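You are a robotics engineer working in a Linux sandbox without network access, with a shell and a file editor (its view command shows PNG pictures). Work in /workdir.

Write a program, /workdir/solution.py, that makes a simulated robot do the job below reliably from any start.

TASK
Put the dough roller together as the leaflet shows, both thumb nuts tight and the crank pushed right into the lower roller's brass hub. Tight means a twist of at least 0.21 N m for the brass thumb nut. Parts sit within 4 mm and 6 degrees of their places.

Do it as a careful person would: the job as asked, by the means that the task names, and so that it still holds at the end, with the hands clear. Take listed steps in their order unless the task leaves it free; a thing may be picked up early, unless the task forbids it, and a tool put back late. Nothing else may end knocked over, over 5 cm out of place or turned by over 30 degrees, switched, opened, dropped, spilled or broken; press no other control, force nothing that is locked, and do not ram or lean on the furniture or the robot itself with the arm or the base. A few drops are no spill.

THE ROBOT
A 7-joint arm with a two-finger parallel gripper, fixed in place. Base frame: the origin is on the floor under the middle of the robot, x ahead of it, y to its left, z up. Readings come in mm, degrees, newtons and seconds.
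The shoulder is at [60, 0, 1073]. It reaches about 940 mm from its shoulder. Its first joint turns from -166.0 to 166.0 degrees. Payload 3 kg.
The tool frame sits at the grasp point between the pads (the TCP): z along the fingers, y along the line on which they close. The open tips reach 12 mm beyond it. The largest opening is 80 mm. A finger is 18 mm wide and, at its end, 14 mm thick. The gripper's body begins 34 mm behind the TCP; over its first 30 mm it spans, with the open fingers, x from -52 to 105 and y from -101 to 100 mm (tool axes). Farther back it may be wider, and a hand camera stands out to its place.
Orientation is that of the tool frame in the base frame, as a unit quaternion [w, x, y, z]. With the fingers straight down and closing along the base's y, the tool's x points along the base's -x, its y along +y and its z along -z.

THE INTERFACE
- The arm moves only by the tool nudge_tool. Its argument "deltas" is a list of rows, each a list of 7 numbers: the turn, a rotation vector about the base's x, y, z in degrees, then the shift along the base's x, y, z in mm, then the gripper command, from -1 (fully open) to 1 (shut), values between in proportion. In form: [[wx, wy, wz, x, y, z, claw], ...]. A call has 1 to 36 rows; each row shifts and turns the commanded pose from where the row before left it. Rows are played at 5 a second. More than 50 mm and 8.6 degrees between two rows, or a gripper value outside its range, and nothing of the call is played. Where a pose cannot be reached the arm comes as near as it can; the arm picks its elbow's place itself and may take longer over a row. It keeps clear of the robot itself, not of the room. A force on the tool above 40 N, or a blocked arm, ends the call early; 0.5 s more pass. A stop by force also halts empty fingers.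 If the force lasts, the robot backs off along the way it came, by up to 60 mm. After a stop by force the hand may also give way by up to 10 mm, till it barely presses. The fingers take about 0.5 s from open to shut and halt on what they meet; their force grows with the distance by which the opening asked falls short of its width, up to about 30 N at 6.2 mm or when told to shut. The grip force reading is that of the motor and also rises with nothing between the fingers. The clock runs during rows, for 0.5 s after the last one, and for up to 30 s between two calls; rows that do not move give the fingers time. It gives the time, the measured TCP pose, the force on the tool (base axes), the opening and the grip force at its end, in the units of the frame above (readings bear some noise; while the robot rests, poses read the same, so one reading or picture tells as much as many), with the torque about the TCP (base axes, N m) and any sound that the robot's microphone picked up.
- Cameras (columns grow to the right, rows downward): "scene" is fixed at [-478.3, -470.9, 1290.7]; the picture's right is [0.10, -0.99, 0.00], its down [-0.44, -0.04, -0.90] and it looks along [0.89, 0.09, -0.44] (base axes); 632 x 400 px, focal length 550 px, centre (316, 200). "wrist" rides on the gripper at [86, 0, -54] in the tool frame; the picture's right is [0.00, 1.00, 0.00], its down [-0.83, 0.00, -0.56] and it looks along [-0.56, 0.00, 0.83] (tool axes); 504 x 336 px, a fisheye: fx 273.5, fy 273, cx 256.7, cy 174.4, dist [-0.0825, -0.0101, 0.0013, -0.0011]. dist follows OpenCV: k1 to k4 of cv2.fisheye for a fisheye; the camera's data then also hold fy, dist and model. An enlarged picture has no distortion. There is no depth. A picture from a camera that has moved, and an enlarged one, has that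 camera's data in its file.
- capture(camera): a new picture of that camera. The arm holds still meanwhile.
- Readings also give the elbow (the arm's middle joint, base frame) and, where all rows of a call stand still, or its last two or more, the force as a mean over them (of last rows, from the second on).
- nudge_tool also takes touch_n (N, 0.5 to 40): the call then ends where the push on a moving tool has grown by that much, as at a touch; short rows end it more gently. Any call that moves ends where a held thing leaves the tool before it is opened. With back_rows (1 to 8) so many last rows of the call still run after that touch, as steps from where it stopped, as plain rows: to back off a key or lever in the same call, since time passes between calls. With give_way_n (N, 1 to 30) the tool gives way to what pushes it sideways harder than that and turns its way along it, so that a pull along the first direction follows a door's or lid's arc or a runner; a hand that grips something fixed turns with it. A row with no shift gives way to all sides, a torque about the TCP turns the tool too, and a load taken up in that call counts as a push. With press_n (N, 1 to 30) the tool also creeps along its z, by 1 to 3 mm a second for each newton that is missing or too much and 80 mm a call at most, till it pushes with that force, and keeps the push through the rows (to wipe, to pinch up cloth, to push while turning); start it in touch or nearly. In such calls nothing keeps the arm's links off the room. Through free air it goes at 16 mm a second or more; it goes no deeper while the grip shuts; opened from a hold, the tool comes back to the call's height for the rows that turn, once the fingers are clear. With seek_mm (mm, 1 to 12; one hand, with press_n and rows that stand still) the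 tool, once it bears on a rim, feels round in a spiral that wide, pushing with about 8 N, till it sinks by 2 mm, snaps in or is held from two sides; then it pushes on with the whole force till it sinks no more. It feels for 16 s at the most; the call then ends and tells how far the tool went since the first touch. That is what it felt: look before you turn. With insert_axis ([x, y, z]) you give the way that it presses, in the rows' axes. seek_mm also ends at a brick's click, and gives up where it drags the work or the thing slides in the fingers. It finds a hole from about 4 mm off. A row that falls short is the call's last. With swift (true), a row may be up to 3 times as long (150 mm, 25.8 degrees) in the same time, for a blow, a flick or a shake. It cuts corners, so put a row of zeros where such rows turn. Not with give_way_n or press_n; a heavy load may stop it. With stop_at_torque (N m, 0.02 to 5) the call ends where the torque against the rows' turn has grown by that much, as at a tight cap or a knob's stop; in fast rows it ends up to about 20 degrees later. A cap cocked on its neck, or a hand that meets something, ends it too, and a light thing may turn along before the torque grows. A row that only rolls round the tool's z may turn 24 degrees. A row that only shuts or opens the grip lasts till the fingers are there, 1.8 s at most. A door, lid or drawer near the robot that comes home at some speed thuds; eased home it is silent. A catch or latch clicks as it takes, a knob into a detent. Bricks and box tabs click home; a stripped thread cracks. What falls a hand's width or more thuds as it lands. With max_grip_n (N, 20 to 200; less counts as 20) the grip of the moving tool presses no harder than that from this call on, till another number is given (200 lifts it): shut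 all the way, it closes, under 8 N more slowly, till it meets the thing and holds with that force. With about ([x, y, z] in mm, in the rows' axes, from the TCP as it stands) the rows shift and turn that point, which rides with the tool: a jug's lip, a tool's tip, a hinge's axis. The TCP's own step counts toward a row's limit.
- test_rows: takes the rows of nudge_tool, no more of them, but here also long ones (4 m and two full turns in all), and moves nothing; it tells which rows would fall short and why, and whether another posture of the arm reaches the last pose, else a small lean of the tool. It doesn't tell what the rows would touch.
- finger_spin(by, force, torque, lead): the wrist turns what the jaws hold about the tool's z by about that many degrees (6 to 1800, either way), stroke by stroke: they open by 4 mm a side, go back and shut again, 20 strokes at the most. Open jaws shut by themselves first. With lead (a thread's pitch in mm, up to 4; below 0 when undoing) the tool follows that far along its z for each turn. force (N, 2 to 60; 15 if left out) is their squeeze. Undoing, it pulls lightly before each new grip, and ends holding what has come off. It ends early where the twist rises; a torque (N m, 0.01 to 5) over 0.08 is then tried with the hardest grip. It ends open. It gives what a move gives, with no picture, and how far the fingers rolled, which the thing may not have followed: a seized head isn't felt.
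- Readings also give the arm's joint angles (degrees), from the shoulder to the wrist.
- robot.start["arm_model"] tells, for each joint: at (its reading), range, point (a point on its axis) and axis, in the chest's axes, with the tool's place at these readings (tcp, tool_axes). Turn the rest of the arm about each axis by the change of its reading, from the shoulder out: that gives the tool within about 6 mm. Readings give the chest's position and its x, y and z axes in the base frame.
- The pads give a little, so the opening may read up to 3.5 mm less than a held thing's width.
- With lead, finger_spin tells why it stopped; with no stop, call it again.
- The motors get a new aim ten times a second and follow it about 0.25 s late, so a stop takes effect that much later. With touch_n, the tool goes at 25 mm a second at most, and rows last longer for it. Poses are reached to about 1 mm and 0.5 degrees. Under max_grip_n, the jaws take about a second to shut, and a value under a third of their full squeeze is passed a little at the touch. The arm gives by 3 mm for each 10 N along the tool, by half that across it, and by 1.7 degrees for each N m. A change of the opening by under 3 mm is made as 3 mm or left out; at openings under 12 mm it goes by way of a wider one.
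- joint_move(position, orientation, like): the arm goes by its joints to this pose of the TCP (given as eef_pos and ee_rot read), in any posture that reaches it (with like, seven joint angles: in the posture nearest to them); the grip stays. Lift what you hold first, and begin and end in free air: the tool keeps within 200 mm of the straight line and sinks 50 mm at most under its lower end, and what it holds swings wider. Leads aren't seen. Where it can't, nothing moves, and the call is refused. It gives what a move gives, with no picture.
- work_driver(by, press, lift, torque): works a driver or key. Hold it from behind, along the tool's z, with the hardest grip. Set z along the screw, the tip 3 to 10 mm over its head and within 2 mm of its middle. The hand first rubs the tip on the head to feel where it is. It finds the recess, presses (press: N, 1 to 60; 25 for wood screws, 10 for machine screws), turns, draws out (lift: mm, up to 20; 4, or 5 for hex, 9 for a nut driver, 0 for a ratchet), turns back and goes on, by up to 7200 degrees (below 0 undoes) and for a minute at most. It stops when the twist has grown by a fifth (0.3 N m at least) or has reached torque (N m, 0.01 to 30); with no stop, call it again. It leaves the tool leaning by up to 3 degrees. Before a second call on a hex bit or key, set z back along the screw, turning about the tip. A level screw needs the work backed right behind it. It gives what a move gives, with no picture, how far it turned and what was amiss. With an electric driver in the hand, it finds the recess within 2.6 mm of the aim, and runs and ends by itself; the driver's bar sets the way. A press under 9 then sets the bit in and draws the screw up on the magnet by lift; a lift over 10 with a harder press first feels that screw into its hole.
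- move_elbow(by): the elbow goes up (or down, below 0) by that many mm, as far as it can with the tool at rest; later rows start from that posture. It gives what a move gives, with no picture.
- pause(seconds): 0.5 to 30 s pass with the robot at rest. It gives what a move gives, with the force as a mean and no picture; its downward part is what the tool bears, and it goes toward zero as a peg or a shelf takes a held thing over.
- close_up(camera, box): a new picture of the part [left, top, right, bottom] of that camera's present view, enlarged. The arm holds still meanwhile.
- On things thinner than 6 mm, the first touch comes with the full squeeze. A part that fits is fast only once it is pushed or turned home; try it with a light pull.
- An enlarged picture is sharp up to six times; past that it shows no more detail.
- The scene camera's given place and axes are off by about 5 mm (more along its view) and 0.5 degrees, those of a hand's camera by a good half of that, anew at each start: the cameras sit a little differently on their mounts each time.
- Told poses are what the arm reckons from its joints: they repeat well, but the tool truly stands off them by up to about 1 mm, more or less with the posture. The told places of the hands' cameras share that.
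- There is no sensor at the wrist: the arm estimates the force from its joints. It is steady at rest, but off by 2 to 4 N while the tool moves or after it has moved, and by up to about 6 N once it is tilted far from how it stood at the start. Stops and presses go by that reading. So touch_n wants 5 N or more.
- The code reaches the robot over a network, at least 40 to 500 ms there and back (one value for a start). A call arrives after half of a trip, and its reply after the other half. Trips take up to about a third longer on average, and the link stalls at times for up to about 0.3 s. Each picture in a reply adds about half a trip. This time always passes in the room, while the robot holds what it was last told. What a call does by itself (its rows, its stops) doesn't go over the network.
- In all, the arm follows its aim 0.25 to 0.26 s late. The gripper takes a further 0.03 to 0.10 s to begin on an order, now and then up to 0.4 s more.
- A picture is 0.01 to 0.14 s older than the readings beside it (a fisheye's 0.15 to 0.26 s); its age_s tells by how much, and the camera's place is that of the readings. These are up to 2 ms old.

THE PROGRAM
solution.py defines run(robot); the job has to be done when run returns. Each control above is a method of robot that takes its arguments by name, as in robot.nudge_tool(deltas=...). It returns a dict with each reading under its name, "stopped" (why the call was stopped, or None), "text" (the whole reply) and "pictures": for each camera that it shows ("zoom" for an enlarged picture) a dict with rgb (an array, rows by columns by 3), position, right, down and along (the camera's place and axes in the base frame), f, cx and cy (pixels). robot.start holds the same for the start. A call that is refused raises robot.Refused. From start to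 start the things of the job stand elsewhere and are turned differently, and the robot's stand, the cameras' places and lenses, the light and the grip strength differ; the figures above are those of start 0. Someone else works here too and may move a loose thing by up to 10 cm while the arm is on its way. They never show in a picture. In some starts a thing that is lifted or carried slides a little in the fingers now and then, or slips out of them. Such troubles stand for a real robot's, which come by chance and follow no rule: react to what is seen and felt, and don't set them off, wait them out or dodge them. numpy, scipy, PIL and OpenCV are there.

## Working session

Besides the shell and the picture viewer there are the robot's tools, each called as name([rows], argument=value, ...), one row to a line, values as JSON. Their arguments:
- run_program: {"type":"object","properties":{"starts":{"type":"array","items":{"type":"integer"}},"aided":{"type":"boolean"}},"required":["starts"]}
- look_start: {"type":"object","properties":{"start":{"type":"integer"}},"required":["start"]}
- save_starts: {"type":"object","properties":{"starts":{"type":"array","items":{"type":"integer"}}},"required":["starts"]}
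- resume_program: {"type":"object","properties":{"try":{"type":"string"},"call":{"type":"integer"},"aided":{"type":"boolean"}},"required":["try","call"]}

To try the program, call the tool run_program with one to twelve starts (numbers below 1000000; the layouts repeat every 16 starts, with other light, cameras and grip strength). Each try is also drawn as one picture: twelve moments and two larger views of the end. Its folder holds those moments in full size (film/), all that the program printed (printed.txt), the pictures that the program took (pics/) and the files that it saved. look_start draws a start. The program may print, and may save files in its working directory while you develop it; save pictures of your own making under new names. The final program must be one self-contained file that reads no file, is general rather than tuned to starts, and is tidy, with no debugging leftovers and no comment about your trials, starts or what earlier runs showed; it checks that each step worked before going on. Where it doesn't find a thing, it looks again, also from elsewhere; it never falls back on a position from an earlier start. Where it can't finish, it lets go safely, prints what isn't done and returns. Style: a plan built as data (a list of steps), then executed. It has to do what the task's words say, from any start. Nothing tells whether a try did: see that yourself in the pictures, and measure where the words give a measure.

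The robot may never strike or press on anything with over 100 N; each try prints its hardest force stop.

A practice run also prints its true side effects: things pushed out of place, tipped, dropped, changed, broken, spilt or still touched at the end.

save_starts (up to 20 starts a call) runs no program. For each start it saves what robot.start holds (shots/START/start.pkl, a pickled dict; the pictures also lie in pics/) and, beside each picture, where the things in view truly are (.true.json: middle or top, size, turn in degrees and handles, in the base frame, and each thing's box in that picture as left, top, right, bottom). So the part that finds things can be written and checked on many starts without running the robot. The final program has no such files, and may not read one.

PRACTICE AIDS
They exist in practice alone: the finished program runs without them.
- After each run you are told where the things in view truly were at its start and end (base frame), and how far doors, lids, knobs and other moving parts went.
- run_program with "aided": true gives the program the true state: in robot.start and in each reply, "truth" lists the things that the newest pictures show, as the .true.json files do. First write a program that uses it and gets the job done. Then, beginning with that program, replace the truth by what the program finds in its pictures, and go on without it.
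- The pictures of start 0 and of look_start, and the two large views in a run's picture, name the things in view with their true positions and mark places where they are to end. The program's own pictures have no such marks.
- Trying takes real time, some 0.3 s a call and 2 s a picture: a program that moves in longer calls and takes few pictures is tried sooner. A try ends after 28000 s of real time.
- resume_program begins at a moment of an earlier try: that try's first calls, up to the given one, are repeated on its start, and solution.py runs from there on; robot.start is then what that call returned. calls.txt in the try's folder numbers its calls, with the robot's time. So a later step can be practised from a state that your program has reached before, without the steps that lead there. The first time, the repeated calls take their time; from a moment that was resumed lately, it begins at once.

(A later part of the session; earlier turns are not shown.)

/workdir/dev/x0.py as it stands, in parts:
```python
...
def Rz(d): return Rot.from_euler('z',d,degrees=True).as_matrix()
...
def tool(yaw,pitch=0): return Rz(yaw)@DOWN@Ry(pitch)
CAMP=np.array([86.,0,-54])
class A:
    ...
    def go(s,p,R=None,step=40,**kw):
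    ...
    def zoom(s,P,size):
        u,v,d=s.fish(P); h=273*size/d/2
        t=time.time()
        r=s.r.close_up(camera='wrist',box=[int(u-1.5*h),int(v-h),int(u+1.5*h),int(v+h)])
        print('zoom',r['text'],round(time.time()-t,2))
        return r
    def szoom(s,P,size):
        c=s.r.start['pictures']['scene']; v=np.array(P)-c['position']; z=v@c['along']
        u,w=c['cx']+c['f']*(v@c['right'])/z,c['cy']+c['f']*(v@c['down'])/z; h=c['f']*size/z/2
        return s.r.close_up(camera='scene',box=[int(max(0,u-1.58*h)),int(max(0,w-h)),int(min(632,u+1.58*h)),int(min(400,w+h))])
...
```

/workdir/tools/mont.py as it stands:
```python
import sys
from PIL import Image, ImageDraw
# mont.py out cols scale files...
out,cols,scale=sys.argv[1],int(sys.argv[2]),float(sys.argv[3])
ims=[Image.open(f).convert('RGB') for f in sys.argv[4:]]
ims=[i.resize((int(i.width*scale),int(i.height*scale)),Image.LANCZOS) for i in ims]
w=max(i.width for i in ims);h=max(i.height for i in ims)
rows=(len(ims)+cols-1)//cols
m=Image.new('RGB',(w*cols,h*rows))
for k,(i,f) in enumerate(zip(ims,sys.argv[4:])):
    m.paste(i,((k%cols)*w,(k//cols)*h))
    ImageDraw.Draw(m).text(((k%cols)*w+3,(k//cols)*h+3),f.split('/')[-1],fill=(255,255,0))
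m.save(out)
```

View /tmp/m.png

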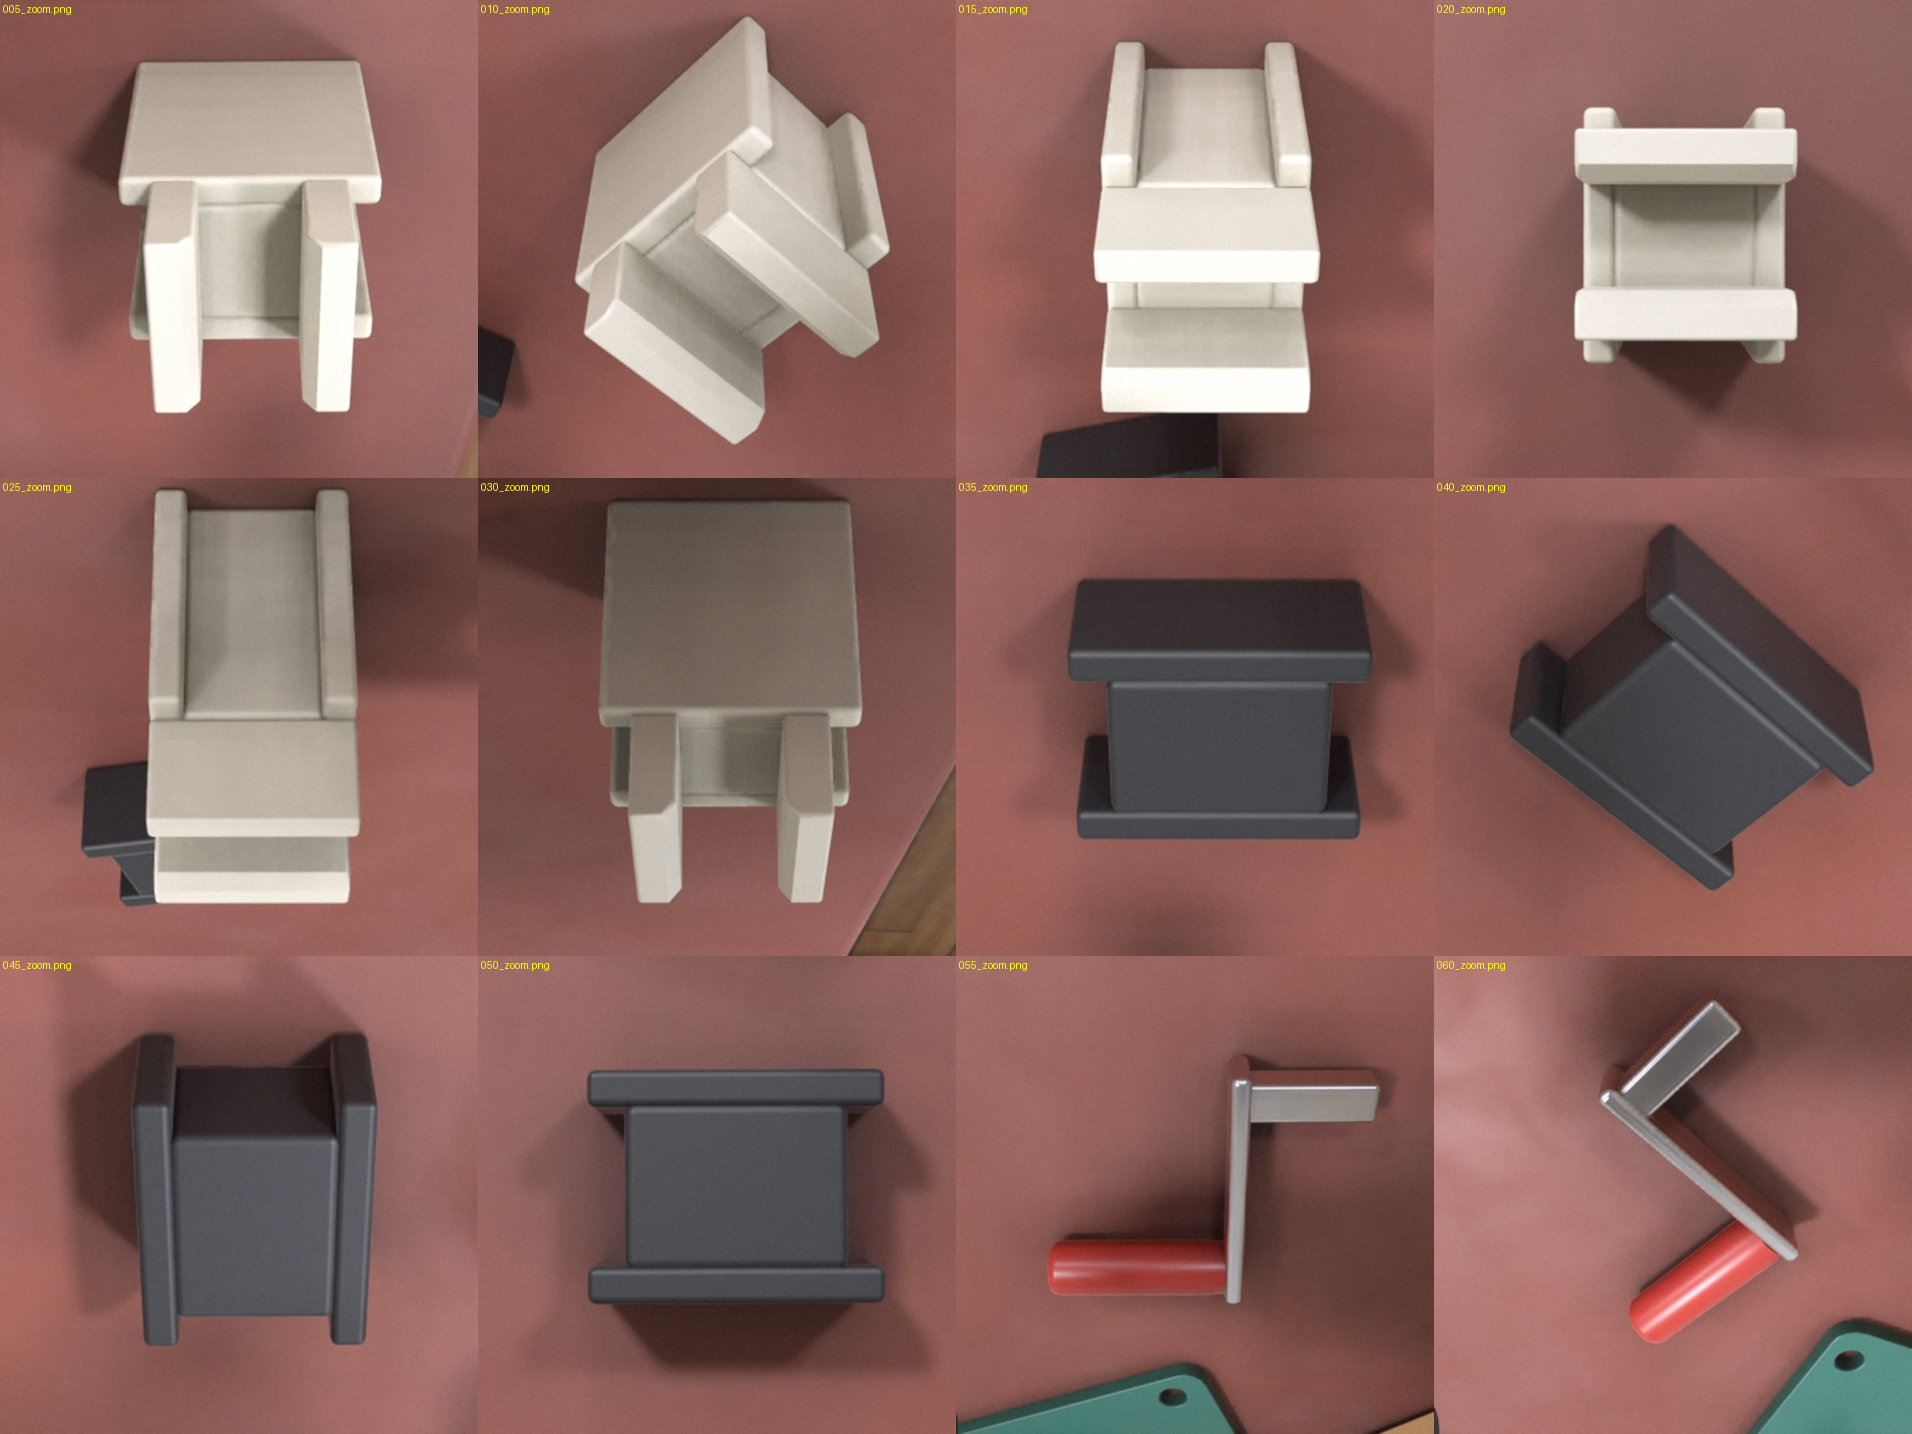

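View /tmp/m2.png

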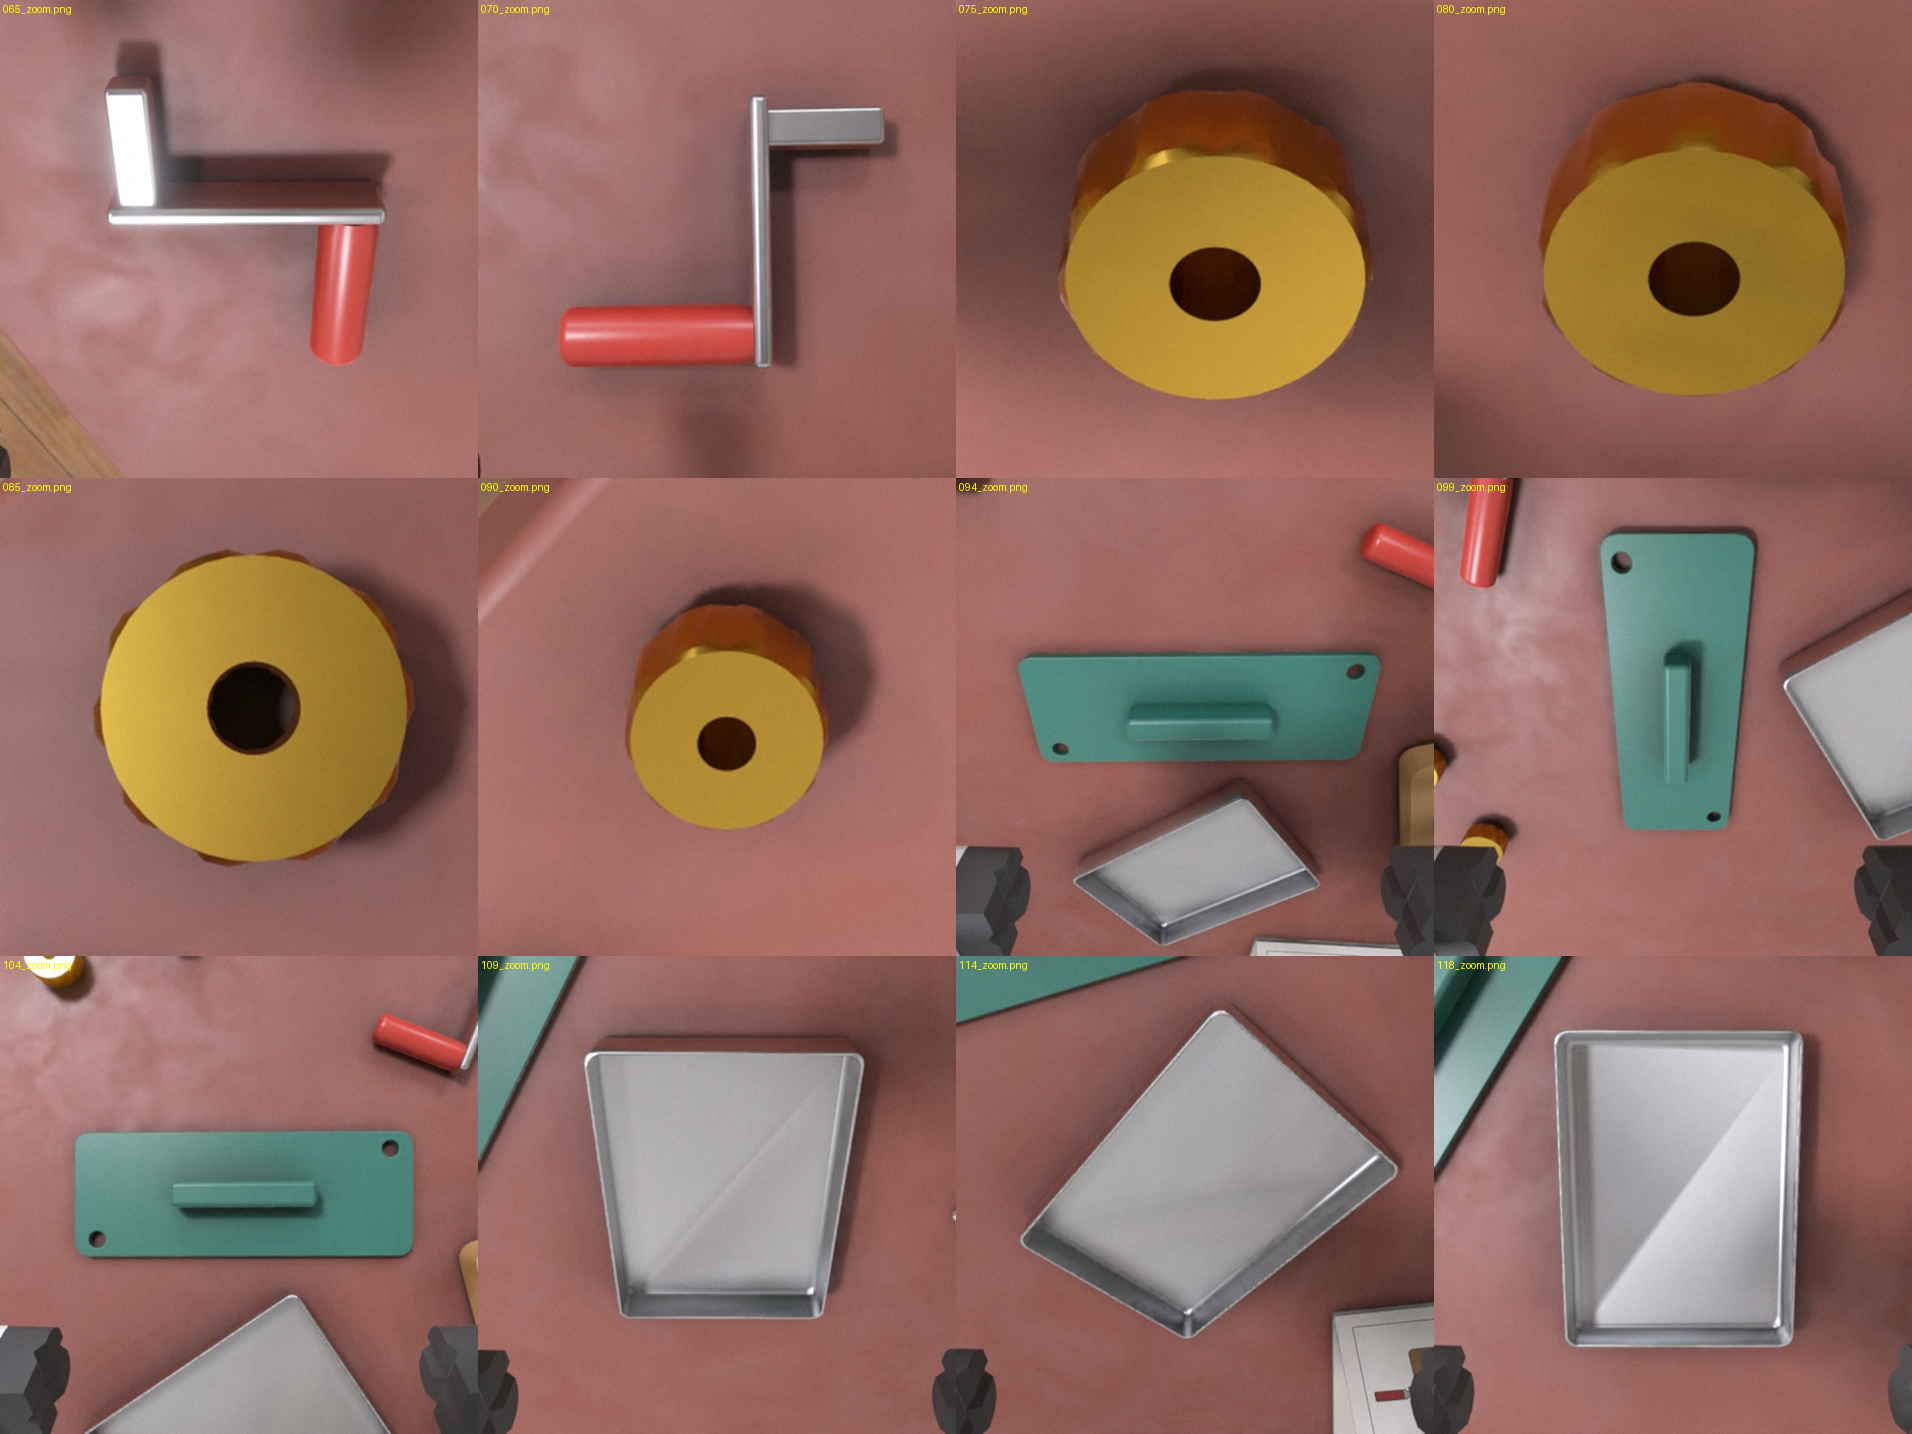

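```bash
cd /workdir; grep -n -B1 -A1 zoom runs/005_start1/printed.txt | grep -B1 zoom | grep go | cut -c1-200 | sed -n 13,20p; cat dev/x0.py > solution.py; cat >> solution.py <<'EOF'
def run(robot):
    a=A(robot)
    def up():
        p=a.p; 
        if p[2]<1000: p[2]=1000; a.go(p)
    def shot(P,y,pitch,dist,targets):
        R=tool(y,pitch); c=np.array(P)-dist*(R@[-.5641,0,.8257]); p=c-R@CAMP
        up(); a.go([p[0],p[1],max(p[2],1000)],R)
        if p[2]<1000: a.go(p,R)
        for Q,size in targets: a.zoom(Q,size)
    F=np.array([403,382,740.]); RF=Rz(-31)
    f=lambda x,y,z: F+RF@[x,y,z]
    T=[(f(0,0,90),220),(f(85,0,160),60),(f(-85,0,160),60),(f(85,0,45),90),(f(-85,0,45),90)]
    shot(f(0,0,90),59,0,300,T)
    shot(f(0,0,90),59,30,290,T)
    shot(f(0,0,90),14,0,300,T)
    shot(f(0,0,90),-31,0,330,T)
    shot(f(0,0,90),104,0,300,T)
    shot(f(0,0,90),59,-25,380,T)
    D=np.array([227,581,768.]); RD=Rz(-57)
    d=lambda x,y,z: D+RD@[x,y,z]
    T=[(d(0,38,0),200),(d(95,0,0),55),(d(-95,0,0),55)]
    shot(d(0,30,0),33,0,280,T)
    shot(d(0,30,0),33,30,280,T)
    shot(d(0,30,0),78,0,280,T)
    shot(d(100,0,0),123,0,200,[(d(110,0,0),35),(d(80,38,0),110)])
    shot(d(100,0,0),103,-20,250,[(d(110,0,0),35),(d(80,38,0),110)])
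    up()
    # gripper from the scene camera
    c=robot.start['pictures']['scene']; P=c['position']+c['along']*600-c['down']*130
    print(P)
    P=np.array([130,500,1000.])
    az=np.degrees(np.arctan2(*(P-c['position'])[1::-1]))
    for y in (az+90,az+45,az):
        a.go(P,tool(y)); a.szoom(P+[0,0,50],200); a.szoom(P+[0,0,20],90)
EOF
```

```text
51-go [360.1 176.1 834.4] -> [361.2 175.8 833.4] rot err [-0.19 -0.29 -0.16] F [-1.0, 1.0, 0.6] None [73.0, -0.6, -43.0, 165.1, -0.4, 15.5, 97.1] [] 1.61
55-go [400.9 182.7 825.1] -> [400.5 182.  824.2] rot err [ 0.53 -0.17  0.53] F [0.2, 0.2, 2.1] None [80.5, 30.3, -51.9, 132.7, 26.6, 67.5, -16.2] [] 1.83
59-go [441.4  14.  817.9] -> [441.1  14.3 817.5] rot err [ 0.23 -0.11 -0.23] F [-0.3, -1.1, 3.1] None [111.6, -18.1, -119.6, 155.7, -47.3, 21.9, 35.7] [] 2.11
63-go [440.7  15.2 817.9] -> [440.1  15.  818.6] rot err [-0.08 -0.31  0.41] F [-0.3, -0.5, 2.2] None [97.5, -33.2, -108.2, 153.1, -66.1, 34.7, -11.7] [] 1.72
67-go [480.2  14.  805.1] -> [479.4  13.4 805.1] rot err [-0.21 -0.08 -0.3 ] F [0.0, -0.1, 0.6] None [128.8, -40.2, -127.8, 125.1, -30.6, 69.7, 24.6] [] 1.73
71-go [377.3  14.  832.3] -> [384.9  13.4 979.7] rot err [-0.25 -4.38  0.06] F [-0.5, -0.8, 2.1] None [41.1, -58.7, -52.5, 173.6, -65.9, 46.8, 45.1] [] 1.24
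75-go [484.1 109.1 908.7] -> [483.3 108.6 908.7] rot err [-0.36 -0.03  0.08] F [-0.8, -0.8, 2.4] None [99.4, -33.8, -88.8, 145.6, -48.9, 46.9, 4.0] [] 0.82
79-go [484.1 194.9 908.7] -> [484.7 194.5 908.8] rot err [ 0.02 -0.26 -0.18] F [0.0, -0.3, 1.2] None [96.9, 7.0, -71.3, 143.1, 11.7, 35.5, 60.9] [] 0.94
```

run_program(starts=[1], aided=true)

```text
start 1: the program ran to its end; ended at 66 s after 73 calls; force stops 0; side effects: none; picture: runs/006_start1/film.png
truly, at the start (base frame, mm): dough roller frame middle [403.0, 382.0, 831.0], turned -31.0 degrees; steel flour pan middle [628.0, 249.0, 750.0], turned -11.0 degrees; cream bearing block middle [252.0, 303.0, 763.0], turned 172.0 degrees; cream bearing block middle [154.0, 306.0, 763.0], turned 19.0 degrees; cream bearing block middle [293.0, 260.0, 763.0], turned 80.0 degrees; cream bearing block middle [58.0, 414.0, 763.0], turned 143.0 degrees; black pressure pad middle [191.0, 405.0, 748.0], turned 71.0 degrees; black pressure pad middle [108.0, 462.0, 748.0], turned 67.0 degrees; drive roller middle [227.0, 581.0, 768.0], turned -57.0 degrees; plain roller middle [282.0, 633.0, 768.0], turned -57.0 degrees; green bridge plate middle [527.0, 152.0, 752.0], turned -45.0 degrees; crank with a red handle middle [364.0, 167.0, 748.0], turned -67.0 degrees; brass thumb nut middle [440.0, 14.0, 748.0], turned -27.0 degrees; brass thumb nut middle [507.0, -19.0, 748.0], turned 44.0 degrees; wooden roller cradle middle [250.0, 612.0, 755.0], turned -57.0 degrees; leaflet middle [611.0, 585.0, 873.0], turned -52.0 degrees
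truly, at the end (base frame, mm): dough roller frame middle [403.0, 382.0, 831.0], turned -31.0 degrees; steel flour pan middle [628.0, 249.0, 750.0], turned -11.0 degrees; cream bearing block middle [252.0, 303.0, 763.0], turned 172.0 degrees; cream bearing block middle [154.0, 306.0, 763.0], turned 19.0 degrees; cream bearing block middle [293.0, 260.0, 763.0], turned 80.0 degrees; cream bearing block middle [58.0, 414.0, 763.0], turned 143.0 degrees; black pressure pad middle [191.0, 405.0, 748.0], turned 71.0 degrees; black pressure pad middle [108.0, 462.0, 748.0], turned 67.0 degrees; drive roller middle [227.0, 581.0, 768.0], turned -57.0 degrees; plain roller middle [282.0, 633.0, 768.0], turned -57.0 degrees; green bridge plate middle [527.0, 152.0, 752.0], turned -45.0 degrees; crank with a red handle middle [364.0, 167.0, 748.0], turned -67.0 degrees; brass thumb nut middle [440.0, 14.0, 748.0], turned -27.0 degrees; brass thumb nut middle [507.0, -19.0, 748.0], turned 44.0 degrees; wooden roller cradle middle [250.0, 612.0, 755.0], turned -57.0 degrees
nd cy of its own 1.31
zoom 5.55 times; it has an f, cx and cy of its own 1.08
go [ 274.9  611.8 1000. ] -> [ 275.1  612.  1000.3] rot err [-0.    0.11  0.1 ] F [-0.8, 0.0, 0.4] None [92.7, 47.8, -44.7, 67.5, 41.8, 105.5, 18.0] [] 0.94
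go [ 237.2  527.  1000. ] -> [ 236.8  527.4 1000. ] rot err [-0.19 -0.31 -0.07] F [0.5, -0.3, 2.4] None [129.4, 11.7, -59.8, 121.8, 13.1, 53.0, -15.9] [] 1.42
go [237.2 527.  945.2] -> [237.8 526.9 944.8] rot err [0.25 0.06 0.09] F [0.4, -0.3, 2.1] None [124.1, 18.3, -54.0, 123.9, 20.1, 47.1, -20.5] [] 0.82
zoom 1.41 times; it has an f, cx and cy of its own 1.78
zoom 4.78 times; it has an f, cx and cy of its own 1.12
zoom 6.25 times; it has an f, cx and cy of its own 1.07
go [ 237.8  526.9 1000. ] -> [ 237.7  526.2 1000.7] rot err [-0.16  0.02 -0.  ] F [-1.5, 0.0, -0.2] None [129.3, 11.3, -59.6, 121.9, 12.1, 53.1, -15.1] [] 1.06
go [ 296.1  474.6 1000. ] -> [295.8 475.  999.7] rot err [ 0.05  0.1  -0.13] F [0.2, 0.8, -0.3] None [119.8, 3.4, -56.6, 127.4, 3.6, 50.8, -62.1] [] 1.6
go [296.1 474.6 879.1] -> [296.5 474.3 879.4] rot err [0.05 0.1  0.23] F [-0.9, -0.3, 2.1] None [113.0, 22.2, -48.5, 130.4, 27.3, 37.8, -78.3] [] 1.4
zoom 6.81 times; it has an f, cx and cy of its own 1.78
zoom 2.02 times; it has an f, cx and cy of its own 1.39
go [ 296.5  474.3 1000. ] -> [ 296.3  474.3 1000.3] rot err [0. 0. 0.] F [0.5, -1.7, 0.3] None [121.2, 3.3, -58.0, 127.4, 3.5, 50.8, -61.8] [] 1.29
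go [ 304.8  396.  1000. ] -> [304.8 396.9 999.7] rot err [-0.4  -0.12 -0.12] F [-0.2, 1.2, 1.1] None [111.2, -23.9, -57.9, 149.7, -9.2, 30.2, -42.5] [] 1.22
go [304.8 396.  892.4] -> [304.7 395.6 892.7] rot err [ 0.17 -0.02  0.13] F [0.4, 0.9, 1.5] None [153.5, -14.3, -100.0, 152.6, 6.1, 12.3, -57.0] [] 1.12
zoom 6.87 times; it has an f, cx and cy of its own 1.56
zoom 2.85 times; it has an f, cx and cy of its own 1.44
go [ 304.7  395.6 1000. ] -> [ 304.4  395.  1000.2] rot err [0.07 0.09 0.01] F [-0.7, 0.5, 0.7] None [110.5, -23.9, -57.2, 149.7, -9.9, 30.8, -41.6] [] 1.26
[  67.398  455.356 1103.762]
go [ 130.  500. 1000.] -> [129.  501.  999.3] rot err [0.14 0.22 0.14] F [1.0, -1.0, 1.6] None [110.7, -2.3, -28.4, 132.2, -1.6, 49.9, 21.9] [] 1.32
go [ 130.  500. 1000.] -> [ 131.   499.4 1000.5] rot err [-0.45 -0.07  0.2 ] F [-0.2, 0.8, 2.1] None [107.0, -2.8, -25.0, 132.8, -1.5, 49.3, 66.4] [] 1.44
go [ 130.  500. 1000.] -> [129.9 499.8 999.7] rot err [ 0.    0.   -0.35] F [0.1, -0.1, 1.7] None [103.6, -2.4, -21.5, 132.5, -1.2, 49.7, 110.9] [] 1.44
```

```bash
cd /workdir; Z=($(ls runs/006_start1/pics/*zoom.png)); echo ${#Z[@]}; python3 tools/mont.py /tmp/m.png 5 0.78 ${Z[@]:0:20}; python3 tools/mont.py /tmp/m2.png 4 0.95 ${Z[@]:30:13};python3 tools/mont.py /tmp/m3.png 2 1.4 ${Z[@]:43:6}
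```

```text
49
```

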